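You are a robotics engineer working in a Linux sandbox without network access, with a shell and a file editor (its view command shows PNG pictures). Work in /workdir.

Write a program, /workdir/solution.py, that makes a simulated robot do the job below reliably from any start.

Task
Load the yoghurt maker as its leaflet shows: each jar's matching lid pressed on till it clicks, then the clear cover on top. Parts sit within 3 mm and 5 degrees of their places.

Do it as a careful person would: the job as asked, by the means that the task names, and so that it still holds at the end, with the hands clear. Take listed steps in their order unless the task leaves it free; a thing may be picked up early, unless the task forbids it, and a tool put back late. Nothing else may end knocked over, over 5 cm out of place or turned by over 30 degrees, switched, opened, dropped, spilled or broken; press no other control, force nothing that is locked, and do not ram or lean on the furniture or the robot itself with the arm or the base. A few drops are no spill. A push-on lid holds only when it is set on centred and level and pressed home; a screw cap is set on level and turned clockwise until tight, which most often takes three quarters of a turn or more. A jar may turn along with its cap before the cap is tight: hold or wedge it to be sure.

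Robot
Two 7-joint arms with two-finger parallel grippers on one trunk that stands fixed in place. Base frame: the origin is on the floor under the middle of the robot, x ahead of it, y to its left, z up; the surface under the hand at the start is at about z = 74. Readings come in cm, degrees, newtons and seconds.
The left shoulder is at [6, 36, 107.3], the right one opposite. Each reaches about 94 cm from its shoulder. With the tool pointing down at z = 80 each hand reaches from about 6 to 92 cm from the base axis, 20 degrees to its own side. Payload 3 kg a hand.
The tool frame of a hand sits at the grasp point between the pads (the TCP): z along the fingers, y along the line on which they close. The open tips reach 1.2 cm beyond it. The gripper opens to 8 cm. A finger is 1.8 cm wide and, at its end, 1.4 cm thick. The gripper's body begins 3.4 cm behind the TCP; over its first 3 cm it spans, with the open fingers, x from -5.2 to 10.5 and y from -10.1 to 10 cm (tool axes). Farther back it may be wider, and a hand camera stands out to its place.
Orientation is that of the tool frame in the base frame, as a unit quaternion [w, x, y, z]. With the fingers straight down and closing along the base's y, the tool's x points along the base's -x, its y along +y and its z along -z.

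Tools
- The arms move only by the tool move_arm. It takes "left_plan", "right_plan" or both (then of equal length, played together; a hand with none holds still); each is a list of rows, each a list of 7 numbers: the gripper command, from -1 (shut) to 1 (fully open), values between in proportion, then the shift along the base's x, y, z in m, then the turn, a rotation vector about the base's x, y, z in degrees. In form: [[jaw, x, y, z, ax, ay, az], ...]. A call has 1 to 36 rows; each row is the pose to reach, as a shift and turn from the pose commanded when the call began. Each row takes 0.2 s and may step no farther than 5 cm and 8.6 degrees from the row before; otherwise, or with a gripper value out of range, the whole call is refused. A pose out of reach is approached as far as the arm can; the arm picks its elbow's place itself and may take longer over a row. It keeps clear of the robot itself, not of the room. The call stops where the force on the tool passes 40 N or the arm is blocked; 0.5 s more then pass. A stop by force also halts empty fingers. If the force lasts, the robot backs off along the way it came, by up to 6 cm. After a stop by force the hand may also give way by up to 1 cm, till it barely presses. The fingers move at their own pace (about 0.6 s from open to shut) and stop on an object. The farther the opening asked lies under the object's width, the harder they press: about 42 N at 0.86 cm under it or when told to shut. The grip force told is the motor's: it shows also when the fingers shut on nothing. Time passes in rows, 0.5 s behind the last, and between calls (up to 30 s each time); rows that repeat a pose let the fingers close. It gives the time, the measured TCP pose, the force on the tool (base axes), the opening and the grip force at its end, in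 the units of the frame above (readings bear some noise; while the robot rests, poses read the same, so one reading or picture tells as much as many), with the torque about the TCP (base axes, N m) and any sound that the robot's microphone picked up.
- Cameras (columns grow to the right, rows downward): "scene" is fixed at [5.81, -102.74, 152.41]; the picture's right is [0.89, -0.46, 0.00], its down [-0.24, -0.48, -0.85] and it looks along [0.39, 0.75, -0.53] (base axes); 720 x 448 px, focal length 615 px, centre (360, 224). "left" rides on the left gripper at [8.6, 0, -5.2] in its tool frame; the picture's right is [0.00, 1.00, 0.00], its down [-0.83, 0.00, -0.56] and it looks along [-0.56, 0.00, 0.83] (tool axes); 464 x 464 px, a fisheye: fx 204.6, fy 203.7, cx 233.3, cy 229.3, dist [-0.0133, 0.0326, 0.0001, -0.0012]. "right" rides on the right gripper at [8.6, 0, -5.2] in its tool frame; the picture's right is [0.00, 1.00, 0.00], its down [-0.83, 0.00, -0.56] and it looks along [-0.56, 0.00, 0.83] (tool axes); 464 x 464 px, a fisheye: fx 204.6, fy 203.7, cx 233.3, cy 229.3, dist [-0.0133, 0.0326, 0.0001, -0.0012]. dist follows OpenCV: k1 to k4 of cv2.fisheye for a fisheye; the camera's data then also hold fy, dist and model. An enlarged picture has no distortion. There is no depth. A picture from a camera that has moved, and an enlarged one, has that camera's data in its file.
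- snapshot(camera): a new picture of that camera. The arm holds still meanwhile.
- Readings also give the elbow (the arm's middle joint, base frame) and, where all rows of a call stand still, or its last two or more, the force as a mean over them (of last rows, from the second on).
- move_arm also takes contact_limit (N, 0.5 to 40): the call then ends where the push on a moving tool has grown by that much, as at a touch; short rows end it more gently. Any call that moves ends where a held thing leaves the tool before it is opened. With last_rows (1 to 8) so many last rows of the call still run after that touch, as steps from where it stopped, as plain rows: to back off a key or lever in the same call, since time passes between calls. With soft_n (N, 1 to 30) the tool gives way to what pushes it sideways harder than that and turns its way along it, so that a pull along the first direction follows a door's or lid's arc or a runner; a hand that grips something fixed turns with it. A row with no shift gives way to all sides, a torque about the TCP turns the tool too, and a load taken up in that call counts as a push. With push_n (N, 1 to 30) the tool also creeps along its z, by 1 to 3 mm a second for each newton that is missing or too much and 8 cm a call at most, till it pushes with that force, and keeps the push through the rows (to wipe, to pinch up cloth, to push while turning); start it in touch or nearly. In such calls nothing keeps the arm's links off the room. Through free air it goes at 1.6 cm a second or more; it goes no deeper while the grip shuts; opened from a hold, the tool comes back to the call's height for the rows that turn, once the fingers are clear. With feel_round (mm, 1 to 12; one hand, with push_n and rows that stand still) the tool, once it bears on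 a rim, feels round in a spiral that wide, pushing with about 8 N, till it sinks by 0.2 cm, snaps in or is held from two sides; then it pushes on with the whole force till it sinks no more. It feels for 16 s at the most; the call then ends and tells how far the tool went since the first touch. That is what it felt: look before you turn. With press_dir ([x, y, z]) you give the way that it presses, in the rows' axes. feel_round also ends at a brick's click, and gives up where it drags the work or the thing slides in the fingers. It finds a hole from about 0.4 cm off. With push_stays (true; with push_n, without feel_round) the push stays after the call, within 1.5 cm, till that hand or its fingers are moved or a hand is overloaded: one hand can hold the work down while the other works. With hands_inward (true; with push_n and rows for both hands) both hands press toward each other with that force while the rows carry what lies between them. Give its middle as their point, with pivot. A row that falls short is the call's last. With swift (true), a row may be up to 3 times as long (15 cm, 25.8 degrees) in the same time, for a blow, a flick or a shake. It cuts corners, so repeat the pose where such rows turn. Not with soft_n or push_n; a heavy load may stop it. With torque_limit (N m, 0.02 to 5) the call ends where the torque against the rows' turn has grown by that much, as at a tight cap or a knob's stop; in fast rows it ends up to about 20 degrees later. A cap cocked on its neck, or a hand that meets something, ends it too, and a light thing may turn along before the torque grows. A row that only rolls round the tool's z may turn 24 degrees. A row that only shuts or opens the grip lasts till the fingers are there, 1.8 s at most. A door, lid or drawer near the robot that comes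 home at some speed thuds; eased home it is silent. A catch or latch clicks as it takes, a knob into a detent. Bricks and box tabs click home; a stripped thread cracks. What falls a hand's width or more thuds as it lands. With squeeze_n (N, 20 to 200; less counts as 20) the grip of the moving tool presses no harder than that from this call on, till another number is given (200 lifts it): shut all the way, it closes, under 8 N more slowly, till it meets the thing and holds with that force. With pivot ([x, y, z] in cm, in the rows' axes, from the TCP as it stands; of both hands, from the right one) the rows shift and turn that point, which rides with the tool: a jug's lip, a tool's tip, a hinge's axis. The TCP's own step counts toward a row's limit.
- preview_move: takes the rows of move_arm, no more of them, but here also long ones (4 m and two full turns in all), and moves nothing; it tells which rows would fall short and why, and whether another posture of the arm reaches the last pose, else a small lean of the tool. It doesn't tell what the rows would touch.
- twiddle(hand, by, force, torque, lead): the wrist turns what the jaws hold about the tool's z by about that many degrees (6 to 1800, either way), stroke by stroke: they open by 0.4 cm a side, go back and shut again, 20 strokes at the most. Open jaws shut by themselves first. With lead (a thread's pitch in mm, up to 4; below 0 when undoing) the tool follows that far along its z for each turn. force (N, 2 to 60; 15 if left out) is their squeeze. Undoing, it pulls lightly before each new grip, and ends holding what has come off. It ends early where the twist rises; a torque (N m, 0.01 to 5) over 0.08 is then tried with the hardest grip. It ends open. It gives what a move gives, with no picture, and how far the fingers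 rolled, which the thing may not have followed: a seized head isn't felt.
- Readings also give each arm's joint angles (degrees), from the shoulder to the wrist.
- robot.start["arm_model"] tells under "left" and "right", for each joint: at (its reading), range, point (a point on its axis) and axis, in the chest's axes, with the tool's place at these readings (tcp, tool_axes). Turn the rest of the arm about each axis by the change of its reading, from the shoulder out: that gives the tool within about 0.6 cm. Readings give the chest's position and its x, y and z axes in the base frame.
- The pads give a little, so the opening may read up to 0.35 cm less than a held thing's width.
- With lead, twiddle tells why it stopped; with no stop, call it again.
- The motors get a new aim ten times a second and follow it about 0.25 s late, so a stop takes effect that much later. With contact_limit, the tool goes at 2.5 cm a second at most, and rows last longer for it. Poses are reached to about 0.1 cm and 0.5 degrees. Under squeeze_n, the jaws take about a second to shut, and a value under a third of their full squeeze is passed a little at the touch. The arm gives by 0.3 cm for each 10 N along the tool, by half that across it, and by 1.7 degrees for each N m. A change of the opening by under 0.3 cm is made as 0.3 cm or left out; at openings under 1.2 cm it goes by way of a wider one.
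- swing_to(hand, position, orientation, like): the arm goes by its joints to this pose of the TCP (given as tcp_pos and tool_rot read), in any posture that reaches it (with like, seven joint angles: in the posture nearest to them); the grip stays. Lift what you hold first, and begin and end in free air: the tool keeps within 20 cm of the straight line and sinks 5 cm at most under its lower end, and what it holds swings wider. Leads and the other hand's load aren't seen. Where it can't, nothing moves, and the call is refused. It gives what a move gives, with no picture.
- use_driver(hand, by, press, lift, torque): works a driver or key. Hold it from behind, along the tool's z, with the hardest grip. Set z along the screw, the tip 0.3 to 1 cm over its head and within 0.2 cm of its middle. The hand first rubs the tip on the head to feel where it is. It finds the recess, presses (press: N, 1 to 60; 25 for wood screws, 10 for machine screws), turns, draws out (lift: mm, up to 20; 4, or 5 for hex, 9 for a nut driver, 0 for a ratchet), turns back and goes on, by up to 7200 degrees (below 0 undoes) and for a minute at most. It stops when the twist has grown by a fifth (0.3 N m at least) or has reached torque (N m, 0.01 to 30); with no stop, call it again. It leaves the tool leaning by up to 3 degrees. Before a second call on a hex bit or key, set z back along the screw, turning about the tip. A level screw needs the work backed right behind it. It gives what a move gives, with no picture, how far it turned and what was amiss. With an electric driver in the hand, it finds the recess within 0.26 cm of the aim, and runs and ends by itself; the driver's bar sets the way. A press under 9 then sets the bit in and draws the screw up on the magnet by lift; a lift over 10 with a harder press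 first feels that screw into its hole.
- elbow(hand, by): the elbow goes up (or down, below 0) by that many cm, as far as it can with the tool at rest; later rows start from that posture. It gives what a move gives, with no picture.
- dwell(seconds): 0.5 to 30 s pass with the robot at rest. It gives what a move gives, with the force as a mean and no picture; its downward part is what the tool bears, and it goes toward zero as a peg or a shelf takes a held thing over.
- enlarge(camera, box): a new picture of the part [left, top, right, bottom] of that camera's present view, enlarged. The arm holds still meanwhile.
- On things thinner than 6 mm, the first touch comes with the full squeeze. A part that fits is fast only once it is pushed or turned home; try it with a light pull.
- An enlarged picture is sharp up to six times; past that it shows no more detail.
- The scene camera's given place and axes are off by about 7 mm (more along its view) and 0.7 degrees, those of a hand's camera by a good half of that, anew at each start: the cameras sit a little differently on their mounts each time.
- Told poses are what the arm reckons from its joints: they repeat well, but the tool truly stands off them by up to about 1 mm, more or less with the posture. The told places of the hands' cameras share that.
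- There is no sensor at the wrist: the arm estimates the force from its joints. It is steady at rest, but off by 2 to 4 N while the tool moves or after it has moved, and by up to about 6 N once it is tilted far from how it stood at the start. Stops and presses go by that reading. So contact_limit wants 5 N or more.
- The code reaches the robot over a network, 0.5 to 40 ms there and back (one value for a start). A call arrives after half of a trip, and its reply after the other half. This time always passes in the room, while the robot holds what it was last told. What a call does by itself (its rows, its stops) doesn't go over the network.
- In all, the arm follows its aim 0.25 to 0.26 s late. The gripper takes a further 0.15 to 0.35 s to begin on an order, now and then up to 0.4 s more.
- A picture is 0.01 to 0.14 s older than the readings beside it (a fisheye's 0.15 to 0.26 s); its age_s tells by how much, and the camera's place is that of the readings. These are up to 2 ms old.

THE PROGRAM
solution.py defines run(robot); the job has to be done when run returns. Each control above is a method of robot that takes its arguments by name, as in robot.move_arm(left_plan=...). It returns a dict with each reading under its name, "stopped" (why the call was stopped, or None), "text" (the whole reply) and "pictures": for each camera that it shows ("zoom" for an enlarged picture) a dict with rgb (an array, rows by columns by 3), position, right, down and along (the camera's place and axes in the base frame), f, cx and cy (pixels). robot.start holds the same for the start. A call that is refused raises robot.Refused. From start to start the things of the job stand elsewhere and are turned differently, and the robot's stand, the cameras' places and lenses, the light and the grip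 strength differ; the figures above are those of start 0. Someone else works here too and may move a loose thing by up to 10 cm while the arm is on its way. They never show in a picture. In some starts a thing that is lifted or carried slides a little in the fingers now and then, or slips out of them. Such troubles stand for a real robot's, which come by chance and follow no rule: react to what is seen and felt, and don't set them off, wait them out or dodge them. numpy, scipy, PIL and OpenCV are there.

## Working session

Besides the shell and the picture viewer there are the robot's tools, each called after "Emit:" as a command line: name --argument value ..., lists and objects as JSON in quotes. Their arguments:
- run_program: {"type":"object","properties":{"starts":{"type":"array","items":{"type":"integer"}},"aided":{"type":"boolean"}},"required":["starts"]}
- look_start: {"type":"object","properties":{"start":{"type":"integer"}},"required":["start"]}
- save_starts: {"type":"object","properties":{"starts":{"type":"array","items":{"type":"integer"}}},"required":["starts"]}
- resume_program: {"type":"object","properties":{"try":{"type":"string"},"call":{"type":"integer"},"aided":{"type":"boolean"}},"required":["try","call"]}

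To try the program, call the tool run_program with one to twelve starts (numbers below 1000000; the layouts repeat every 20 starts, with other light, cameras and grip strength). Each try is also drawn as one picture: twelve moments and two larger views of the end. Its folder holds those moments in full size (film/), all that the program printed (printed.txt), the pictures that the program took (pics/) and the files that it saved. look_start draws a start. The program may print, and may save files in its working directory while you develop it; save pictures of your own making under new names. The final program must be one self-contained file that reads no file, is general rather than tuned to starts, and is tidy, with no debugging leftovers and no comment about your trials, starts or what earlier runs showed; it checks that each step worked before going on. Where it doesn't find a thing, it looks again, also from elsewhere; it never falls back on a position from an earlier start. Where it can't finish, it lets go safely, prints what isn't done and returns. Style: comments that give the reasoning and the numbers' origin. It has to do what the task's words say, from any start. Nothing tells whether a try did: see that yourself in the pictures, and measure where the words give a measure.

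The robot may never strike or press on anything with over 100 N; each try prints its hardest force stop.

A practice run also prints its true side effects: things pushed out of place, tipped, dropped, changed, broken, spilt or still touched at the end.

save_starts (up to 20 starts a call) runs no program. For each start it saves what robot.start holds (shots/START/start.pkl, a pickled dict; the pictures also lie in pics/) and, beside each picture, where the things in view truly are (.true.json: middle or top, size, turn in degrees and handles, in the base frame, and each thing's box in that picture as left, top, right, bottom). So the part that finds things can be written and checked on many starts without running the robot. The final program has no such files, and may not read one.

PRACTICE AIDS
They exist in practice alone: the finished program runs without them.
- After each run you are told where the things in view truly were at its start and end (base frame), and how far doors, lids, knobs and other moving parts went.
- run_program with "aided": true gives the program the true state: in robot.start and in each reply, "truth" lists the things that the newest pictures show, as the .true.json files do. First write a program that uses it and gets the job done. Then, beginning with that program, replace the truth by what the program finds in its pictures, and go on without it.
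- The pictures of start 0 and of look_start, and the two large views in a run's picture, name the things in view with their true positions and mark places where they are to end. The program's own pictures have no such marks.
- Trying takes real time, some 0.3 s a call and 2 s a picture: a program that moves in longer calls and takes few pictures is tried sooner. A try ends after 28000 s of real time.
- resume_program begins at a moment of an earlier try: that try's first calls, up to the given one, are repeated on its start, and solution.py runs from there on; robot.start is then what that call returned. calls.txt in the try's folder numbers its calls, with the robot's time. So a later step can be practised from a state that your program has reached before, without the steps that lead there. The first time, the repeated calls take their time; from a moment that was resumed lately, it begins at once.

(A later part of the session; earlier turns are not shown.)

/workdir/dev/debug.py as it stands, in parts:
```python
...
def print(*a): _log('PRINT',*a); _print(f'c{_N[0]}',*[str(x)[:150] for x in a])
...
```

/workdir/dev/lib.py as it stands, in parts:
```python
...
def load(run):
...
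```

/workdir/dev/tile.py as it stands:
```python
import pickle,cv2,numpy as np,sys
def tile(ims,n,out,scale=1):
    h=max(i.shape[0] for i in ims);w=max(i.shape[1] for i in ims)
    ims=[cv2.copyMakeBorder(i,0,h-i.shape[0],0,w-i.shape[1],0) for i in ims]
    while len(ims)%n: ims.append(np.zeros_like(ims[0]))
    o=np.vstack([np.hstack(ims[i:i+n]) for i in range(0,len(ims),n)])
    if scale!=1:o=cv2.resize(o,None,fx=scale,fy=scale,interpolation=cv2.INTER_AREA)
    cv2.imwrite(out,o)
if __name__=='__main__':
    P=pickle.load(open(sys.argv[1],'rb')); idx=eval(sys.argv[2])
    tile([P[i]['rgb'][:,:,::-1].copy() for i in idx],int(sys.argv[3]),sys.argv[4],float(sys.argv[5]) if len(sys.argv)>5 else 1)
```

```bash
cd /workdir && cat src/40_outline.py src/45_solids.py src/50_search.py; cat dev/debug.py dev/build.sh
```

```text
# ---------------------------------------------------------------- outlines of loose parts

# Edges of the round parts. Circles: radius, height, and the slope of the normal of the
# face that they bound (0 a wall, 90 a top, -90 an underside); a circle shows where that
# face or the wall does. Walls: radius and the heights between which their silhouette
# shows. Last comes each edge's weight.
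CIRCLES = {
    "jar": [(2.6, 1.98, 0, 1.0), (2.6, 3.8, 0, 1.0),            # the coloured band
            (2.36, 4.38, 90, 1.0), (2.36, 0.3, -90, 0.7),       # the yoghurt
            (2.6, 0.05, -90, 0.5), (2.35, 6.03, 90, 0.5)],      # the glass
    "seated jar": [(2.6, 3.8, 0, 1.0), (2.36, 4.38, 90, 1.0), (2.35, 6.03, 90, 0.5)],
    "lid": [(2.7, 1.3, 90, 0.6), (2.8, 1.2, 45, 0.6), (2.8, 0.0, -90, 1.0)],
    "knob": [(1.3, 7.8, 90, 1.0), (1.4, 6.75, 0, 0.4), (1.4, 5.48, 0, 1.0)],
}
WALLS = {
    "jar": [(2.6, 1.98, 3.8, 1.5), (2.36, 0.3, 1.2, 1.0)],
    "seated jar": [(2.6, 2.5, 3.8, 1.5)],
    "lid": [(2.8, 0.0, 1.2, 1.0)],
    "knob": [(1.4, 6.8, 7.6, 0.5)],
}
CIRCLES["cover"], WALLS["cover"] = CIRCLES["knob"], WALLS["knob"]
# Flat things. Rectangles: middle, half sizes, height. Discs: middle and radius.
RECTANGLES = {
    "board": [((0, 0), BOARD_HALF, BOARD)],
    "leaflet": [((0, 0), np.divide(MAKER_HALF, 2), 0), (SHEET_MIDDLE, SHEET_HALF, 0)],
}
DISCS = {"board": [], "leaflet": [(well / 2, LID_R / 2) for well in WELLS]}


def flat_outline(kind):
    points, tangents = [], []
    for middle, half, z in RECTANGLES[kind]:
        for k, sign, s in grid([0, 1], [-1, 1], np.linspace(-0.9, 0.9, 14)):
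            out, along = np.eye(3)[int(k)], np.eye(3)[1 - int(k)]
            points.append([*middle, z] + (sign * out + s * along) * [*half, 0])
            tangents.append(along)
    for middle, radius in DISCS[kind]:
        for rot in map(about_z, range(0, 360, 30)):
            points.append([*middle, 0] + radius * rot[:, 0])
            tangents.append(rot[:, 1])
    return np.float32(points), np.float32(tangents)


def outline(kind, pos, rot, eye, spacing):
    """Edge points, tangents and weights (poses x points) of a part seen from `eye`."""
    if kind in RECTANGLES:
        points, tangents = (a @ rot.transpose(0, 2, 1) for a in flat_outline(kind))
        return pos[:, None] + points, tangents, np.ones(points.shape[:2], np.float32)
    axis, offset = rot[:, None, :, 2], (eye - pos)[:, None].astype(np.float32)
    height = (offset * axis).sum(-1)
    radial = offset - height[..., None] * axis
    away = np.linalg.norm(radial, axis=-1) + 1e-6
    front = unit(radial + 1e-4 * rot[:, None, :, 0])
    side = np.cross(axis, front)
    points, tangents, weights = [], [], []
    for radius, z, slope, weight in CIRCLES[kind]:
        a = np.linspace(0, 2 * np.pi, int(2 * np.pi * radius / spacing), endpoint=False, dtype=np.float32)[:, None]
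        points.append(z * axis + radius * (np.cos(a) * front + np.sin(a) * side))
        tangents.append(np.cos(a) * side - np.sin(a) * front)
        outward, slope = np.cos(a.T) * away - radius, np.radians(slope)
        weights.append(weight * ((outward > 0) | (np.cos(slope) * outward + np.sin(slope) * (height - z) > 0)))
    for radius, low, high, weight in WALLS[kind]:
        cos = np.minimum(radius / away, 1)[..., None]
        z = np.arange(low + spacing / 2, high, spacing, dtype=np.float32)[:, None]
        for sign in (-1, 1):
            points.append(z * axis + radius * (cos * front + sign * np.sqrt(1 - cos * cos) * side))
            tangents.append(0 * z + axis)
            weights.append(weight * (away > radius + 0 * z.T))
    if kind == "cover":
        # A wall seen from within shows its inner foot and its rounded top; from without, its outer foot.
        for k, sign in grid([0, 1], [-1, 1]).tolist():
            out, along = sign * rot[:, None, :, k], rot[:, None, :, 1 - k]
            ahead = COVER_HALF[k] - COVER_ROUND - (offset * out).sum(-1)
            within, dip = ahead > -COVER_ROUND, np.arctan2(height - COVER_H + COVER_ROUND, ahead)[..., None]
            top = COVER_ROUND * (1 - np.sin(dip)), COVER_H - COVER_ROUND * (1 - np.cos(dip))
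            s = np.arange(1.5 - COVER_HALF[1 - k], COVER_HALF[1 - k] - 1.4, 2 * spacing, dtype=np.float32)[:, None]
            for inset, z, shows in ((COVER_WALL, 0.0, within), (*top, within), (0.0, 0.0, ~within)):
                points.append((COVER_HALF[k] - inset) * out + s * along + z * axis)
                tangents.append(0 * s + along)
                weights.append(0.4 * shows + 0 * s.T)
    return pos[:, None] + np.concatenate(points, 1), np.concatenate(tangents, 1), np.concatenate(weights, 1)


def match(kind, pos, rot, views, blur=0.0, spacing=0.4):
    """For each pose the mean edge strength (up to 1) along the part's outline.

    `blur` (cm) widens the edges, for searching with coarse steps."""
    if len(pos) > 1000:         # small batches stay in the processor's cache
        return np.concatenate([match(kind, pos[i:i + 1000], rot[i:i + 1000], views, blur, spacing)
                               for i in range(0, len(pos), 1000)])
    pos, rot = pos.astype(np.float32), rot.astype(np.float32)
    total, count, full = np.zeros((3, len(pos)))
    for view in views:
        points, tangents, weights = outline(kind, pos, rot, view.eye, spacing)
        full = np.maximum(full, weights.sum(1))
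        weights = weights * view.sees(points)
        uv = view.project(points)
        du, dv = np.moveaxis(view.project(points + np.float32(0.05) * tangents) - uv, -1, 0)
        pixels = blur * view.pixels_per_cm(pos.mean(0))
        field = lookup(view.edges(2.0 ** round(np.log2(pixels)) if pixels > 0.7 else 0), uv)
        along = (field[..., 0] * (dv * dv - du * du) - field[..., 1] * 2 * du * dv) / (du * du + dv * dv + 1e-9)
        total += (weights * along).sum(1)
        count += weights.sum(1)
    # Clutter can fit in a single view, so what few of the views see is marked down.
    return total / np.maximum(count, 0.8 * min(len(views), 3) * full + 1e-6)


def refine(thing, views, shift, lean, frame=np.eye(3), rounds=10, tries=120):
    """Climb to the best matching pose near that of `thing` (cross-entropy search).

    `shift` (cm) and `lean` (degrees) give the doubt along and about the axes of `frame`;
    a zero holds that freedom fixed. The part turns about its middle."""
    rng = np.random.default_rng(0)
    doubt = np.concatenate([np.broadcast_to(shift, 3), np.broadcast_to(lean, 3)]).astype(float)
    middle = thing.local(thing.middle)

    def poses(x):
        rot = turn(x[:, 3:] @ frame.T) @ thing.rot
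        return thing.middle + x[:, :3] @ frame.T - rot @ middle, rot

    mean, spread = np.zeros(6), np.diag(doubt)
    for _ in range(rounds):
        x = mean + rng.standard_normal((tries, len(spread))) @ spread
        width = np.sqrt((spread[:, :3] ** 2).sum(0).max())
        score = match(thing.kind, *poses(x), views, blur=0.4 * width)
        score -= 0.002 * ((x / np.maximum(doubt, 1e-6)) ** 2).sum(1)     # settles what the edges leave open
        best = x[np.argsort(-score)[:tries // 8]]
        spread = np.linalg.qr(np.vstack([(best - best.mean(0)) / np.sqrt(len(best)), 0.45 * spread]), mode="r")
        mean = best.mean(0)
    pos, rot = poses(mean[None])
    return replace(thing, pos=pos[0], rot=rot[0], score=float(match(thing.kind, pos, rot, views)[0]))


# ---------------------------------------------------------------- solids

# Upright prisms in each thing's frame: middle, half sizes, rounding, bottom and top.
SOLIDS = {
    "jar": [((0, 0), (0, 0), JAR_R, 0, JAR_H)],
    "lid": [((0, 0), (0, 0), LID_R, 0, LID_H)],
    "cover": [((0, 0), COVER_HALF, 0, 0, COVER_H), ((0, 0), (0, 0), KNOB_R, 0, KNOB_TOP)],
    "maker": [((0, 0), MAKER_HALF, 0, 0, MAKER_H)],
    "board": [((0, 0), BOARD_HALF, 0, -5, BOARD), ((0, 0), (200, 200), 0, -50, 0)],     # and the table
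    "leaflet": [(SHEET_MIDDLE, SHEET_HALF, 0.5, -20, 0.2)],
}


def distance(thing, points):
    """How far the points are outside the thing; below zero inside it."""
    local, nearest = thing.local(points), np.inf
    for middle, half, rounding, bottom, top in SOLIDS[thing.kind]:
        x, y = (np.abs(local[..., k] - middle[k]) - half[k] for k in (0, 1))
        side = np.hypot(np.maximum(x, 0), np.maximum(y, 0)) + np.minimum(np.maximum(x, y), 0) - rounding
        end = np.maximum(bottom - local[..., 2], local[..., 2] - top)
        nearest = np.minimum(nearest, np.hypot(np.maximum(side, 0), np.maximum(end, 0))
                             + np.minimum(np.maximum(side, end), 0))
    return nearest


def hidden(things, eye, points):
    """Which points lie behind one of the things, or nearly so, as seen from `eye`."""
    rays = points + unit(eye - points) * np.arange(0.5, 20, 0.7)[:, None, None]
    behind = np.zeros(len(points), bool)
    for thing in things:
        behind |= (distance(thing, rays) < 0.3).any(0)
    return behind


# ---------------------------------------------------------------- finding things

def shows(colour, tint):
    """Pink parts have tints from (0.4, 0.1) up, green ones from (-0.15, -0.45) down.
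    The wood, at about (0.3, -0.4), and bluish greens are in no class."""
    red, blue = tint[..., 0], tint[..., 1]
    if colour == "white":
        return np.hypot(red, blue) < 0.24
    if colour == "pink":
        return (red > 0.22) & (blue > -0.1)
    if colour == "green":
        return (red < 0.0) & (blue < -0.22) & (blue < red + 0.08)
    return blue - red > 0.3


def coloured(colour, points, views):
    """Which points have that colour in most of the views that see them."""
    seen = np.array([v.sees(points) for v in views])
    votes = np.array([shows(colour, v.tint(points)) for v in views]) & seen
    return 2 * votes.sum(0) > seen.sum(0)


def learn_casts(maker, views):
    """Take each camera's colour cast from the wells' grey metal floors."""
    floors = np.array([well_floor(maker, well) for well in range(6)])
    for view in views:
        same = [v for v in views if v.cast is view.cast]
        view.cast += np.median(np.vstack([v.tint(floors[v.sees(floors)]) for v in same]), 0)


def search(kind, middles, rots, views, count, blur=0.25):
    """The best few poses, 2.5 cm or more apart, of all these places and turns."""
    if not len(middles):
        return []
    lift = MIDDLE.get(kind, 0.0)
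    scores = np.array([match(kind, middles - lift * rot[:, 2], np.tile(rot, (len(middles), 1, 1)), views, blur, 1.0)
                       for rot in rots])
    best, found = scores.max(0), []
    while len(found) < count and best.max() > 0:
        i = best.argmax()
        rot = rots[scores[:, i].argmax()]
        found.append(Thing(kind, middles[i] - lift * rot[:, 2], rot, score=best[i]))
        best[np.linalg.norm(middles - middles[i], axis=1) < 2.5] = 0
    return found


def area(middle, half, step):
    return middle + grid(np.arange(-half[0], half[0] + 0.01, step), np.arange(-half[1], half[1] + 0.01, step), [0])


def best_of(things, least):
    best = max(things, key=lambda t: t.score, default=None)
    return best if best is not None and best.score > least else None


def find_board(maker, views):
    middles = area(maker.pos - [6, 0, BOARD], (14, 16), 2.0)
    rough = search("board", middles, [about_z(a) for a in range(-120, -59, 4)], views, 3, blur=1.0)
    return best_of([refine(t, views, [1.5, 1.5, 0], [0, 0, 3], tries=64) for t in rough], 0.15)


def find_leaflet(maker, views):
    middles = area(maker.pos * [1, 1, 0] + [25, 0, TABLE_Z + DRAWING_Z], (18, 40), 0.7)
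    middles = middles[coloured("blue", middles, views) & (distance(maker, middles) > 2)]
    rots = [about_z(a) @ turn([SHEET_SLOPE, 0, 0]) for a in range(-130, -49, 5)]
    rough = search("leaflet", middles, rots, views, 3)
    return best_of([refine(t, views, [0.5, 0.5, 0.2], [1, 1, 3], tries=64) for t in rough], 0.3)


def read_leaflet(leaflet, views):
    """The colour that belongs in each well, or None. The drawing has the label's wall
    at its lower side, as the leaflet's other pictures show."""
    discs = leaflet.at(np.column_stack([WELLS / 2, np.zeros(6)]))
    has = np.array([coloured(colour, discs, views) for colour in COLOURS])
    return [COLOURS[i] for i in has.argmax(0)] if (has.sum(0) == 1).all() else None


def find_cover(maker, board, views):
    """The glass hardly shows, so look for the blue knob and then for the walls round it:
    first level on the board, then higher up and leaning, as after a fall."""
    ground = on_ground(board.at(area(0 * UP, np.add(BOARD_HALF, 14), 0.5)), board)
    for heights, lean in (([0.0], 0), (np.arange(-0.8, 10, 0.8), 12)):
        middles = np.vstack([ground + (MIDDLE["cover"] + z) * UP for z in heights])
        middles = middles[coloured("blue", middles, views) & (distance(maker, middles) > 4)]
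        rots = [turn([x, y, 0]) @ about_z(a) for x, y in np.unique(lean * grid([-1, 0, 1], [-1, 0, 1]), axis=0)
                for a in range(0, 180, 5)]
        knobs = [refine(t, views, [0.3, 0.3, lean / 40], 0, rounds=6, tries=64).middle
                 for t in search("knob", middles, [np.eye(3)], views, 4)]
        cover = best_of([refine(t, views, [0.2, 0.2, lean / 60], [lean / 2, lean / 2, 3], rounds=14)
                         for t in search("cover", np.array(knobs), rots, views, 2)], LEAST_SCORE["cover"])
        if cover:
            return cover
    return None


def on_ground(points, board):
    """The points dropped onto the board or the table."""
    over = (np.abs(board.local(points)[..., :2]) < BOARD_HALF).all(-1, keepdims=True)
    return points * [1, 1, 0] + (TABLE_Z + BOARD * over) * UP


def hunt(kind, middles, views, board):
    """The best pose of a round part that lies any way up near one of these places.

    Many guesses climb at once; the worse ones drop out as the edges get sharper."""
    def rate(middles, rots, blur, spacing):
        axis, rise = rots[..., 2], rots[:, 2, 2:]
        lowest = middles - MIDDLE[kind] * np.sign(rise) * axis - WIDTH[kind] / 2 * unit(UP - rise * axis)
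        sunk = np.maximum((on_ground(lowest, board) - lowest)[:, 2] - 0.4, 0)   # no part lies in the board
        return match(kind, middles - MIDDLE[kind] * axis, rots, views, blur, spacing) - 0.1 * sunk

    if not len(middles):
        return None
    rng = np.random.default_rng(0)
    ways = np.array([about_z(a) @ turn([0, lean, 0]) for lean, step in ((0, 360), (40, 60), (85, 30), (150, 120))
                     for a in range(0, 360, step)])
    middles, rots = np.repeat(middles, len(ways), 0), np.tile(ways, (len(middles), 1, 1))
    score = rate(middles, rots, 0.45, 1.4)
    for keep, step, rounds in ((600, 0.4, 8), (200, 0.25, 14), (60, 0.15, 24), (16, 0.06, 30)):
        best = np.argsort(-score)[:keep]
        middles, rots, score = middles[best], rots[best], np.full(len(best), -1.0)
        if keep == 60:      # the parts look much the same upside down
            middles, score = np.tile(middles, (2, 1)), np.tile(score, 2)
            rots = np.vstack([rots, rots @ turn([180, 0, 0])])
        for i in range(rounds):
            jitter = step * (i > 0) * rng.standard_normal((2, len(score), 3))
            new, turned = middles + jitter[0], turn(25 * jitter[1]) @ rots
            trial = rate(new, turned, 0.7 * step, 0.8)
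            better = trial > score
            middles[better], rots[better], score[better] = new[better], turned[better], trial[better]
    middle, rot = middles[score.argmax()], rots[score.argmax()]
    if kind == "lid" and rot[2, 2] < 0:
        rot = rot @ turn([180, 0, 0])
    return refine(Thing(kind, middle - MIDDLE[kind] * rot[:, 2], rot), views, 0.1, 2, tries=64)


# In whole pictures: what a part scores as a rule, and the least that is taken for it.
USUAL_SCORE = {"jar": 0.62, "lid": 0.8}
LEAST_SCORE = {"jar": 0.36, "lid": 0.5, "cover": 0.33}
# In close-ups the true pose scores 0.5 to 0.75, and a place without the part 0.27 at most.
SEEN, SURE = 0.33, 0.56


def fit_standing(thing, views, shift):
    """Fit only the place on the level, and the cover's yaw."""
    return refine(thing, views, [shift, shift, 0], [0, 0, 5 * shift * (thing.kind == "cover")], rounds=7, tries=64)


def clear_of(things, points, room):
    return np.all([distance(t, points) > room for t in things], 0)


def find_parts(missing, known, board, views):
    """Look for jars and lids, given as (kind, colour), where no known thing is."""
    missing, found = list(missing), []

    def places(kind, colour, middles):
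        middles = middles[clear_of(known + found, middles, MIDDLE[kind] / 2)]
        return middles[coloured(colour, middles, views)]

    def take(part):
        if (part.kind, part.colour) in missing and len(places(part.kind, part.colour, part.middle[None])):
            missing.remove((part.kind, part.colour))
            found.append(part)

    # Most parts stand level on the board or beside it. One kind can pass for the
    # other at a lower score, so the best matches claim their room first.
    ground = on_ground(board.at(area(0 * UP, np.add(BOARD_HALF, 14), 0.6)), board)
    standing = [replace(fit_standing(t, views, 0.3), colour=colour) for kind, colour in sorted(set(missing))
                for t in search(kind, places(kind, colour, ground + MIDDLE[kind] * UP), [np.eye(3)], views, 3)]
    for part in sorted(standing, key=lambda t: -t.score / USUAL_SCORE[t.kind]):
        if part.score > 0.72 * USUAL_SCORE[part.kind]:
            take(part)

    # The rest is tipped over, or lies on top of the maker, the cover or a jar.
    ground = on_ground(board.at(area(0 * UP, np.add(BOARD_HALF, 16), 1.1)), board)
    above = np.vstack([ground + z * UP for z in np.arange(4.2, 11, 1.3)])
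    above = above[~clear_of([t for t in known + found if t.kind != "leaflet"], above - 3 * UP, 0.5)]
    for kind, colour in sorted(missing, reverse=True):
        for middles in (ground + (2.9 if kind == "jar" else 1.5) * UP, above):
            part = hunt(kind, places(kind, colour, middles), views, board)
            if part is not None and part.score > LEAST_SCORE[kind]:
                take(replace(part, colour=colour))
                break
    return found


# ======================= development logging (not part of the final program)
import pickle as _pk, time as _tm, traceback as _tb
np.set_printoptions(precision=2, suppress=True, linewidth=200)
_P=[]; _L=[]; _N=[0]; _S={}
def _f(x):
    if isinstance(x,Thing): return f"<{x.name} {x.pos} lean {x.lean:.1f} yaw {heading(x.rot[:,0]):.1f} s{x.score:.2f}>"
    if isinstance(x,Carry):
        e=lambda r:(Rotation.from_matrix(r@DOWN).as_euler('ZYX',degrees=True)*[1,-1,1]).round()
        return f"<carry {x.arm.side} {x.part.name} {x.pick[0]} {e(x.pick[1])} -> {x.put[0]} {e(x.put[1])} c{x.cost:.1f}>"
    if isinstance(x,Hold): return f"<hold {_f(x.held)} gap {x.arm.gap} F{x.arm.readings[x.arm.side+'_gripper_force']}>"
    if isinstance(x,(list,tuple)): return '['+', '.join(_f(y) for y in x if not isinstance(y,View))+']'
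    if isinstance(x,float): return f'{x:.2f}'
    return str(x)
def _log(*a): _L.append(f"c{_N[0]} p{len(_P)} t{_S.get('t',0):.0f} "+' '.join(_f(x) for x in a))
def _spy(owner,name,extra=None):
    fn=owner[name] if isinstance(owner,dict) else getattr(owner,name)
    def w(*a,**k):
        r=fn(*a,**k); _log(name,r,*(extra(*a,**k) if extra else ())); return r
    owner.__setitem__(name,w) if isinstance(owner,dict) else setattr(owner,name,w)
_g=globals()
for _n in ('look_closely','take','press','fit_maker','find_board','find_leaflet','read_leaflet','hunt','find_cover'):
    if _n in _g: _spy(_g,_n)
for _n in ('confirmed','aim'): _spy(Job,_n)
_spy(Job,'take_stock',lambda s,*a:[s.loose,'missing',s.missing()])
_spy(Hold,'measure',lambda s:[s.held,s.now,s.arm.gap])
_ut=Arm.untwist
def _unt(s):
    q,p=s.readings[s.side+'_joint angles'],s.pos; _ut(s)
    if abs(q[2])>15 and abs(q[1])>8: _log('  untwist',s.side,np.round(q),np.round(s.readings[s.side+'_joint angles']),s.pos-p)
Arm.untwist=_unt
for _n in('lower','feel_in'): _spy(Hold,_n,lambda s,*a,**k:[s.now,s.arm.pos,s.arm.gap])
_fs=fit_standing
def fit_standing(t,views,sh):
    r=_fs(t,views,sh)
    if len(views)<=2: _log('  standing',r)
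    return r
_rf=refine
def refine(t,views,*a,**k):
    r=_rf(t,views,*a,**k)
    if t.kind=='cover' and len(views)<=2: _log('  refine',r,r.middle)
    return r
_look=Arm.look
def _lk(s,*a,**k):
    v=_look(s,*a,**k); p={k:x for k,x in v.pic.items() if k!='rgb'}
    p['jpg']=cv2.imencode('.jpg',v.pic['rgb'][...,::-1],[cv2.IMWRITE_JPEG_QUALITY,96,cv2.IMWRITE_JPEG_SAMPLING_FACTOR,cv2.IMWRITE_JPEG_SAMPLING_FACTOR_444])[1]
    _P.append(dict(pic=p,tool=v.tool,gap=v.gap,hand=s.side,tag=f'c{_N[0]}',tcp=s.pos)); return v
Arm.look=_lk
_print=print
def print(*a): _log('PRINT',*a); _print(f'c{_N[0]}',*[str(x)[:150] for x in a])
class _Robot:
    def __init__(s,r): s._r=r; s.start=r.start; s.Refused=r.Refused
    def __getattr__(s,n):
        def call(**k):
            r=getattr(s._r,n)(**k); _N[0]+=1; _S['t']=r.get('time_s',_S.get('t',0)); _S['elbow']=max(_S.get('elbow',0),r.get('left_elbow',[0,0])[1])
            if r.get('stopped') or 'heard' in r['text'] or 'feel_round' in k or 'short' in r['text']:
                _log('  reply',n,(r.get('stopped') or '')[:90],[x[:200] for x in r['text'].split('\n') if any(w in x for w in('heard','felt','feel','short','first touch'))])
            for t in r.get('truth') or []:
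                key=(t['name'],tuple(t.get('centre',())),t.get('tilt'))
                if key not in _S and any(w in t['name'] for w in('jar','cover','yoghurt maker')): _S[key]=1; _log('  TRUTH',t['name'],t.get('centre'),t.get('yaw'),t.get('tilt'))
            return r
        return call
_run=run; _ji=Job.__init__
def _jinit(s,r): _ji(s,r); _S['job']=s
Job.__init__=_jinit
def run(robot):
    try: _run(_Robot(robot))
    except Exception: _log(_tb.format_exc()); _print(_tb.format_exc()[-700:])
    finally:
        j=_S['job']; _log('cpu',_tm.process_time(),'elbow',_S['elbow'])
        open('log.txt','w').write('\n'.join(_L)+'\n'); _pk.dump(_P[:280],open('pics.pkl','wb'))
        _pk.dump(({a.side:(a.calibration.mount,a.calibration.cast) for a in j.arms},[(t.kind,t.pos,t.rot) for t in(j.maker,j.board,j.leaflet) if t]),open('cal.pkl','wb'))
#!/bin/sh
# usage: dev/build.sh [final]   (default: with logging wrapper; extra python lines may follow in $EXTRA)
cd /workdir
if [ "$1" = final ]; then cat src/*.py > solution.py; else cat src/*.py dev/debug.py > solution.py; echo "$EXTRA" >> solution.py; fi
python3 -B -c "import solution" && wc -l solution.py
```

```bash
cd /workdir && python3 -c "
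import pickle,numpy as np
np.set_printoptions(precision=2,suppress=True,linewidth=200)
s=pickle.load(open('shots/0/start.pkl','rb'))
for h in ('left','right'):
    m=s['arm_model'][h]
    for k,v in m.items(): print(h,k,np.array(v).tolist())
"; cat dev/t11.py; cat dev/ed.py; cat dev/lib.py; cat dev/lg
```

```text
left at [10.14, 7.87, 4.46, 105.79, -0.69, 66.39, 14.83]
left range [[-164.0, 164.0], [-99.0, 99.0], [-164.0, 164.0], [6.0, 174.0], [-164.0, 164.0], [-33.0, 179.0], [-209.0, 119.0]]
left point [[6.0, 36.0, 0.0], [6.0, 36.0, 0.0], [10.26, 35.24, 31.3], [18.17, 33.17, 30.18], [55.4, 23.42, 22.34], [55.4, 23.42, 22.34], [63.9, 21.17, 11.64]]
left axis [[0.0, 0.0, -1.0], [0.176, 0.9844, 0.0], [-0.1348, 0.0241, -0.9906], [0.2514, 0.9678, -0.0107], [-0.8856, 0.2345, 0.4008], [0.2561, 0.9667, 0.0004], [0.0002, -0.0005, 1.0]]
left slides [False, False, False, False, False, False, False]
left tcp [63.9, 21.17, 1.64]
left tool_axes [[-1.0, 0.0001, 0.0002], [0.0001, 1.0, 0.0005], [-0.0002, 0.0005, -1.0]]
right at [6.21, -15.79, 8.01, 129.76, 2.4, 65.91, 12.93]
right range [[-164.0, 164.0], [-99.0, 99.0], [-164.0, 164.0], [6.0, 174.0], [-164.0, 164.0], [-33.0, 179.0], [-209.0, 119.0]]
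right point [[6.0, -36.0, 0.0], [6.0, -36.0, 0.0], [-2.55, -36.93, 30.41], [5.14, -34.94, 32.63], [42.51, -25.99, 24.47], [42.51, -25.99, 24.47], [51.08, -24.02, 13.77]]
right axis [[0.0, 0.0, 1.0], [-0.1082, 0.9941, 0.0], [-0.2705, -0.0294, 0.9623], [-0.2405, 0.9699, -0.0379], [0.8896, 0.2046, -0.4084], [-0.224, 0.9746, 0.0002], [-0.0003, 0.0002, -1.0]]
right slides [False, False, False, False, False, False, False]
right tcp [51.08, -24.02, 3.77]
right tool_axes [[-1.0, -0.0004, 0.0003], [-0.0004, 1.0, 0.0002], [-0.0003, 0.0002, -1.0]]
from lib import *
class Rb: start=pickle.load(open('shots/0/start.pkl','rb'))
R=dict(Rb.start); arms=[Arm(Rb,h,R) for h in HANDS]; O=pickle.load(open('dev/odd.pkl','rb')); C=pickle.load(open('dev/cal2.pkl','rb'))
print(arms[0].wrist_back,arms[0].wrist_aside,arms[0].posture(arms[0].pos,arms[0].rot),arms[1].posture(arms[1].pos,arms[1].rot))
def eul(r): y,p,_=Rotation.from_matrix(r@DOWN).as_euler('ZYX',degrees=True); return f'{y:.0f}/{-p:.0f}'
for s in eval(sys.argv[1]):
    T=truth(s); g=lambda n:[t for t in T if t['name']==n]
    mk=Thing('maker',np.array([*g('yoghurt maker')[0]['centre'][:2],75.2]),about_z(g('yoghurt maker')[0]['yaw']))
    c=g('clear cover')[0]; cv=Thing('cover',np.array([*c['centre'][:2],75.2]),about_z(c['yaw']))
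    b=Thing('board',cv.at([-26,-7.3,-1.2]),cv.rot); lf=Thing(*C[s][1][2]) if s in C else Thing('leaflet',b.at([10,29,6]),b.rot@turn([58,0,0]))
    parts=[cv]
    for t in T:
        if 'jar' in t['name']:
            k=t['name'][-3:]; p=Thing(k,np.array([*t['centre'][:2],75.2]),np.eye(3),t['name'].split()[0])
            if t['tilt']>5:
                if k=='jar': p=Thing('jar',*O[s])
                else: r=b.rot@turn([0,t['tilt'],0]); p=replace(p,rot=r,pos=t['centre']-.65*r[:,2])
            parts.append(p)
    want=['white','white','pink','pink','green','green']; o=[]; t0=time.time(); done=set()
    for kind in('jar','lid','cover'):
        goals=[Thing(kind,well_floor(mk,w)+UP*(LID_SEAT+.1)*(kind=='lid'),np.eye(3),want[w]) for w in range(6)] if kind!='cover' else [Thing(kind,mk.at([0,0,DECK]),mk.rot)]
        goals.sort(key=lambda g:-g.pos[0])
        while goals and len(o)<7:
            opts=sorted([(p.lean>40,i,p) for i,g_ in enumerate(goals) for p in parts if p.name==g_.name and p not in done],key=lambda x:x[:2])
            _,i,p=opts[0]; oth=[mk,b,lf]+[q for q in parts if q is not p]
            cs=plan_carries(p,goals[i],[],arms,oth)
            if kind=='cover': cs=sorted(cs+plan_carries(p,replace(goals[i],rot=about_z(180)@mk.rot),[],arms,oth),key=lambda c:c.cost)
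            elif not cs or cs[0].cost>16: cs=plan_carries(p,goals[i],free_stops(p,b,oth),arms,oth)
            if not cs: o.append(p.name+' NONE'); goals.pop(i); continue
            c=cs[0]
            if kind=='cover': c.goal=goals[i]
            parts.remove(p); parts.append(c.goal)
            if c.cost>8 or kind=='cover': o.append(f"{p.name[0]}{kind[0].upper()}:{c.arm.side[0]} {eul(c.pick[1])}>{eul(c.put[1])} c{c.cost:.0f}"+('' if c.goal is goals[i] else f' STOP{c.goal.lean:.0f}'))
            if c.goal is goals[i]: done.add(goals.pop(i))
    print(s,f'{time.time()-t0:.0f}s',' | '.join(o))
def sub(p,a,b):
    s=open(p).read(); assert a in s,(p,a); open(p,'w').write(s.replace(a,b))
def between(p,a,b,new):
    s=open(p).read(); i=s.index(a); j=s.index(b,i) if b else len(s); open(p,'w').write(s[:i]+new+s[j:])
import glob,pickle,time,sys,json,os
sys.path.insert(0,'/workdir/dev')
for _f in sorted(glob.glob('/workdir/src/*.py')): exec(compile(open(_f).read(),_f,'exec'))
from tile import tile
np.set_printoptions(precision=2,suppress=True,linewidth=170)
def load(run):
    P=pickle.load(open(run+'/pics.pkl','rb')); m={k:Calibration() for k in('left','right','scene')}; V=[]
    for p in P:
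        if 'state' in p:
            st=p['state']; d={h:np.linalg.norm(p['position']-st[h+'_tcp_pos']) for h in HANDS}; h=min(d,key=d.get)
            if d[h]>15: v=View(p,m['scene']); h='scene'
            else:
                q=st[h+'_tool_rot']; v=View(p,m[h],Rotation.from_quat([*q[1:],q[0]]).as_matrix(),st[h+'_finger_gap']); v.tcp=np.array(st[h+'_tcp_pos'])
        else:
            h=p['hand']
            if 'jpg' in p['pic']: p['pic']['rgb']=cv2.imdecode(p['pic']['jpg'],1)[...,::-1]
            v=View(p['pic'],m[h],p['tool'],p['gap'])
        v.hand=h; v.tag=p['tag']; V.append(v)
    return V,m
def dots(im,uv,col,s=1,r=12):
    for u in uv.reshape(-1,2):
        if np.all(np.abs(u)<5000): cv2.circle(im,(int(round((u[0]*s+(s-1)/2)*16)),int(round((u[1]*s+(s-1)/2)*16))),r,col,-1,cv2.LINE_AA,4)
def bgr(v,s=1,g=1): return cv2.resize(np.clip(v.rgb[:,:,::-1]*g,0,255).astype(np.uint8),None,fx=s,fy=s)
def truth(s):
    T={}
    for f in glob.glob(f'/workdir/shots/{s%20}/pics/*.true.json'):
        for t in json.load(open(f))['things']:
            if 'centre' in t: T[(t['name'],tuple(t['centre']))]=t
    return list(T.values())
def overlay(v,things,s=1,g=1.3,col=(0,0,255)):
    im=bgr(v,s,g)
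    for t in things:
        if t.kind=='maker': dots(im,v.project(t.at(maker_outline(t.local(v.eye),range(6))[0])),col,s); continue
        p,_,w=outline(t.kind,t.pos[None].astype(np.float32),t.rot[None].astype(np.float32),v.eye,0.3 if not v.fisheye else .6)
        p=p[w>0]; dots(im,v.project(p[v.sees(p)]),col,s)
    return im
def load_cal(s):
    C=pickle.load(open('dev/cal2.pkl','rb'))
    run=f'runs/009_start{s}' if s<20 else 'runs/010_start27'
    V,m=load(run)
    for h in HANDS: m[h].mount[:],m[h].cast[:]=C[s][0][h]
    return V,[v for v in V if v.tag in('sv','wide')],[Thing(*t) for t in C[s][1]],truth(s)
def tname(T,j):
    d,t=min(((np.linalg.norm(np.array(t['centre'])-j.middle),t['name']) for t in T))
    return (t[0]+('L' if 'lid' in t else 'J')+f'{d:.1f}') if d<4 and 'jar' in t else '--'
def crop(v,p,cm=6,size=170,things=()):
    u=v.project(np.array(p,float)); k=size/2/(cm*v.pixels_per_cm(np.array(p)))
    im=cv2.warpAffine(bgr(v,1,1.2),np.array([[k,0,size/2-k*u[0]],[0,k,size/2-k*u[1]]]),(size,size),flags=cv2.INTER_CUBIC)
    for t in things:
        q,_,w=outline(t.kind,t.pos[None].astype(np.float32),t.rot[None].astype(np.float32),v.eye,.5); q=q[w>0]; dots(im,(v.project(q[v.sees(q)])-u)*k+size/2,(0,0,255),1,10)
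    return im
def load_run(run):
    run=sorted(glob.glob(f'/workdir/runs/*{run}'))[-1]; V,m=load(run); c,th=pickle.load(open(run+'/cal.pkl','rb'))
    for h in HANDS: m[h].mount[:],m[h].cast[:]=c[h]
    for v,p in zip(V,pickle.load(open(run+'/pics.pkl','rb'))): v.T=Thing('tool',p['tcp'],p['tool'])
    return V,m,[Thing(*t) for t in th]
#!/bin/sh
# usage: dev/lg RUN from to [width]
awk -v a=$2 -v b=$3 '{c=substr($1,2)+0; if(c>=a&&c<=b||$1!~/^c[0-9]/)print}' /workdir/runs/$1/log.txt | sed 's/  */ /g' | cut -c1-${4:-200}
```

```bash
cd /workdir && dev/lg 015_start3 150 260 220 | grep -v TRUTH | head -70
```

```text
c150 p46 t249 confirmed <carry left white jar [82.84 18.5 77.8 ] [10. 4. 0.] -> [58.33 17.03 78.02] [-90. -15. 0.] c21.9>
c154 p48 t254 standing <white jar [81.78 18.31 74. ] lean 0.0 yaw 56.1 s0.12>
c154 p48 t254 hunt <jar [79.38 17.88 76.34] lean 72.0 yaw 33.8 s0.56>
c154 p48 t254 look_closely <white jar [79.37 17.88 76.35] lean 72.1 yaw 57.8 s0.57>
c155 p48 t254 confirmed <carry left white jar [82.7 18.48 77.57] [10. 8. 0.] -> [58.33 17.31 77.91] [-90. -10. 0.] c22.0>
c158 p49 t258 standing <white jar [79.35 17.8 76.35] lean 72.1 yaw 57.8 s0.52>
c160 p49 t263 take <hold <white jar [3.45 0.01 0.74] lean 99.9 yaw 117.0 s0.57> gap 5.12 F44.2>
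c163 p50 t270 measure None <white jar [ 3.5 -0.09 0.73] lean 100.2 yaw 117.2 s0.55> <white jar [58.36 20.86 91.06] lean 89.6 yaw -0.8 s0.55> 5.12
c166 p50 t277 reply move_arm stopped in row 16 (left hand): the force on the tool changed by as much as was asked; the []
c166 p50 t277 lower None <white jar [58.33 20.98 77.71] lean 90.1 yaw 0.7 s0.55> [58.41 17.41 77.81] 5.12
c170 p50 t285 confirmed <carry right white jar [58.33 16.46 78.09] [-90. -40. 0.] -> [62.48 2.88 81.86] [-30. 50. 0.] c7.1>
c173 p51 t298 untwist right [ 84. 49. -46. 86. 38. 61. 119.] [ 23. 44. 33. 87. -26. 57. -207.] [ 0.04 -0.03 0.02]
c175 p52 t300 standing <white jar [58.33 18.57 75.2 ] lean 0.0 yaw -90.0 s0.20>
c175 p52 t300 hunt <jar [58.27 20.97 77.8 ] lean 90.5 yaw 3.2 s0.66>
c175 p52 t300 look_closely <white jar [58.27 20.97 77.8 ] lean 90.5 yaw 155.9 s0.66>
c176 p52 t300 reply preview_move [right hand would fall short: row 10, 11, 12, 13, 14, 15 (row 10: joint 2, 7 at its end (1 is at the shoulder); short by 2.0 cm and 14.0 degrees; another posture of the arm reaches the la
c177 p52 t300 reply preview_move [right hand would fall short: row 10, 11, 12, 13, 14, 15 (row 10: joint 2, 7 at its end (1 is at the shoulder); short by 1.8 cm and 14.0 degrees; another posture of the arm reaches the la
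c178 p52 t300 reply preview_move [right hand would fall short: row 10, 11, 12, 13, 14, 15 (row 10: joint 2, 7 at its end (1 is at the shoulder); short by 2.3 cm and 18.0 degrees; another posture of the arm reaches the la
c179 p52 t303 reply move_arm [right hand out of reach, approached as far as the arm can: row 5 (row 5: joint 7 at its end (1 is at the shoulder); short by 0.5 cm and 1.0 degrees)]
c180 p52 t305 untwist right [ -12. 89. 98. 85. -90. 98. -209.] [ -12. 84. 93. 85. -84. 93. -209.] [-0.03 0.04 -0.03]
c181 p52 t305 reply preview_move [left hand would fall short: row 2, 3, 4, 5, 6, 7, 8, 9, 10, 11, 12, 13, 14, 15 (row 2: the arm would meet the other arm; short by 1.3 cm and 4.0 degrees; no clear posture reaches the las
c182 p52 t306 reply move_arm [right hand out of reach, approached as far as the arm can: row 2 (row 2: joint 7 at its end (1 is at the shoulder); short by 1.4 cm and 2.0 degrees)]
c183 p52 t306 untwist right [ -13. 89. 98. 86. -90. 98. -209.] [ -13. 89. 98. 86. -90. 98. -209.] [ 0.02 -0.02 -0.02]
c184 p52 t306 reply preview_move [left hand would fall short: row 2, 3, 4, 5, 6, 7, 8, 9, 10, 11, 12, 13, 14, 15 (row 2: the arm would meet the other arm; short by 1.8 cm and 5.0 degrees; no clear posture reaches the las
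c184 p52 t306 PRINT Looking again: no part that is due can be gripped and brought to its place
c185 p52 t307 reply move_arm [right hand out of reach, approached as far as the arm can: row 1 (row 1: joint 7 at its end (1 is at the shoulder); short by 0.3 cm and 1.0 degrees)]
c186 p52 t308 untwist right [ -13. 90. 99. 87. -90. 98. -209.] [ -13. 88. 97. 87. -88. 97. -209.] [ 0.02 -0.01 0. ]
c192 p55 t316 untwist left [ -9. 44. 35. 72. -26. 76. -13.] [ -9. 44. 35. 72. -26. 76. -13.] [0. 0. 0.]
c193 p55 t319 reply move_arm [left hand out of reach, approached as far as the arm can: row 4 (row 4: the arm would meet the other arm; short by 1.1 cm and 4.0 degrees)]
c194 p56 t319 untwist left [-27. 86. 104. 72. -86. 111. 23.] [-27. 86. 104. 72. -86. 111. 23.] [0. 0. 0.]
c195 p56 t320 reply move_arm [left hand out of reach, approached as far as the arm can: row 1 (row 1: the arm would meet the other arm; short by 1.1 cm and 2.0 degrees)]
c197 p57 t322 reply move_arm stopped in row 8 (left hand): the arm was blocked (upper arm on something outside); the co []
c197 p57 t322 PRINT Looking again: stopped in row 8 (left hand): the arm was blocked (upper arm on something outside); the commanded pose is now the measured one
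c198 p57 t323 reply move_arm [right hand out of reach, approached as far as the arm can: row 1 (row 1: joint 7 at its end (1 is at the shoulder); short by 0.3 cm and 1.0 degrees)]
c199 p57 t324 untwist right [ -13. 89. 98. 87. -90. 98. -209.] [ -14. 85. 94. 87. -85. 94. -209.] [-0.01 0. -0.02]
c200 p57 t327 untwist left [-52. 81. 110. 105. -74. 110. 43.] [-37. 10. 53. 111. -9. 68. 6.] [ 0.02 -0.01 0.03]
c205 p59 t333 untwist left [-35. 26. 45. 99. -17. 76. 16.] [ -8. 19. 13. 100. -4. 73. 7.] [ 0. 0. -0.02]
c207 p60 t336 untwist left [-10. 44. 36. 73. -27. 76. -13.] [-10. 44. 36. 73. -27. 76. -13.] [0. 0. 0.]
c208 p60 t339 reply move_arm [left hand out of reach, approached as far as the arm can: row 4 (row 4: the arm would meet the other arm; short by 2.1 cm and 7.0 degrees)]
c209 p61 t339 untwist left [-29. 77. 93. 72. -75. 103. 18.] [-29. 77. 93. 72. -75. 103. 18.] [0. 0. 0.]
c210 p61 t340 reply move_arm [left hand out of reach, approached as far as the arm can: row 1 (row 1: the arm would meet the other arm; short by 0.9 cm and 2.0 degrees)]
c212 p62 t342 reply move_arm stopped in row 8 (left hand): the arm was blocked (forearm on something outside); the comm []
c212 p62 t342 PRINT Looking again: stopped in row 8 (left hand): the arm was blocked (forearm on something outside); the commanded pose is now the measured one
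c213 p62 t343 reply move_arm [right hand out of reach, approached as far as the arm can: row 2 (row 2: joint 7 at its end (1 is at the shoulder); short by 1.4 cm and 2.0 degrees)]
c214 p62 t344 untwist right [ -14. 89. 98. 88. -89. 98. -209.] [ -14. 89. 98. 88. -89. 98. -209.] [0.01 0.01 0.01]
c215 p62 t347 untwist left [-56. 74. 106. 106. -69. 104. 39.] [-36. 8. 51. 112. -8. 67. 3.] [0.01 0.02 0. ]
c220 p64 t353 untwist left [-32. 24. 42. 99. -15. 75. 14.] [-5. 19. 10. 99. -3. 74. 6.] [ 0. 0. -0.01]
c222 p65 t356 untwist left [ -5. 42. 28. 73. -21. 74. -16.] [ -5. 42. 28. 73. -21. 74. -16.] [0. 0. 0.]
c223 p65 t359 reply move_arm [left hand out of reach, approached as far as the arm can: row 4 (row 4: the arm would meet the other arm; short by 1.1 cm and 4.0 degrees)]
c224 p66 t359 untwist left [-28. 84. 101. 72. -83. 110. 23.] [-28. 84. 101. 72. -83. 110. 23.] [0. 0. 0.]
c225 p66 t360 reply move_arm [left hand out of reach, approached as far as the arm can: row 1 (row 1: the arm would meet the other arm; short by 1.1 cm and 2.0 degrees)]
c227 p67 t363 reply move_arm stopped in row 8 (left hand): the arm was blocked (upper arm on something outside); the co []
c227 p67 t363 PRINT Looking again: stopped in row 8 (left hand): the arm was blocked (upper arm on something outside); the commanded pose is now the measured one
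c228 p67 t364 reply move_arm [right hand out of reach, approached as far as the arm can: row 2 (row 2: joint 7 at its end (1 is at the shoulder); short by 1.3 cm and 2.0 degrees)]
c229 p67 t364 untwist right [ -14. 88. 98. 89. -89. 98. -209.] [ -14. 88. 98. 89. -89. 98. -209.] [0. 0. 0.]
c230 p67 t367 untwist left [-53. 80. 109. 105. -73. 108. 43.] [-37. 9. 53. 111. -9. 68. 6.] [-0.03 0.01 0.01]
c235 p69 t373 untwist left [-35. 26. 45. 99. -17. 76. 15.] [-8. 20. 13. 99. -4. 74. 7.] [ 0.01 -0.05 0.01]
c237 p70 t376 untwist left [ 1. 40. 19. 74. -14. 73. -18.] [ 1. 40. 19. 74. -14. 73. -18.] [0. 0. 0.]
c238 p70 t379 reply move_arm [left hand out of reach, approached as far as the arm can: row 5 (row 5: the arm would meet the other arm; short by 2.2 cm and 7.0 degrees)]
c239 p71 t379 untwist left [-29. 82. 99. 73. -79. 108. 28.] [-29. 82. 99. 73. -79. 108. 28.] [0. 0. 0.]
c240 p71 t380 reply move_arm [left hand out of reach, approached as far as the arm can: row 1 (row 1: the arm would meet the other arm; short by 1.0 cm and 2.0 degrees)]
c242 p72 t381 reply move_arm stopped in row 4 (right hand): the force on the tool passed its limit at 40 N (the reading []
c242 p72 t381 PRINT Looking again: stopped in row 4 (right hand): the force on the tool passed its limit at 40 N (the readings are from after the stop) (hand on the other arm); the commanded pose is now the measured one
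c243 p72 t383 reply move_arm [right hand out of reach, approached as far as the arm can: row 3 (row 3: joint 7 at its end (1 is at the shoulder); short by 0.8 cm and 1.0 degrees)]
c244 p72 t383 untwist right [ -25. 86. 98. 102. -88. 91. -209.] [ -25. 88. 99. 102. -90. 92. -209.] [ 0. -0.02 0.01]
c245 p72 t386 untwist left [-36. 81. 101. 83. -77. 108. 36.] [-24. 37. 51. 87. -27. 78. 18.] [0. 0.02 0.03]
c250 p74 t392 untwist left [-40. 28. 51. 99. -19. 76. 17.] [-8. 20. 13. 99. -3. 74. 6.] [-0.01 0.04 0.03]
c253 p75 t395 untwist left [ 1. 40. 19. 74. -15. 73. -19.] [ 8. 39. 9. 74. -8. 72. -22.] [-0.01 0.01 0.04]
c255 p76 t399 untwist left [-15. 39. 49. 82. -23. 82. 36.] [-15. 39. 49. 82. -23. 82. 36.] [0. 0. 0.]
c256 p76 t401 reply move_arm stopped in row 4 (right hand): the force on the tool passed its limit at 44 N (the reading [left hand out of reach, approached as far as the arm can: row 4 (row 4: the arm would meet the othe
```

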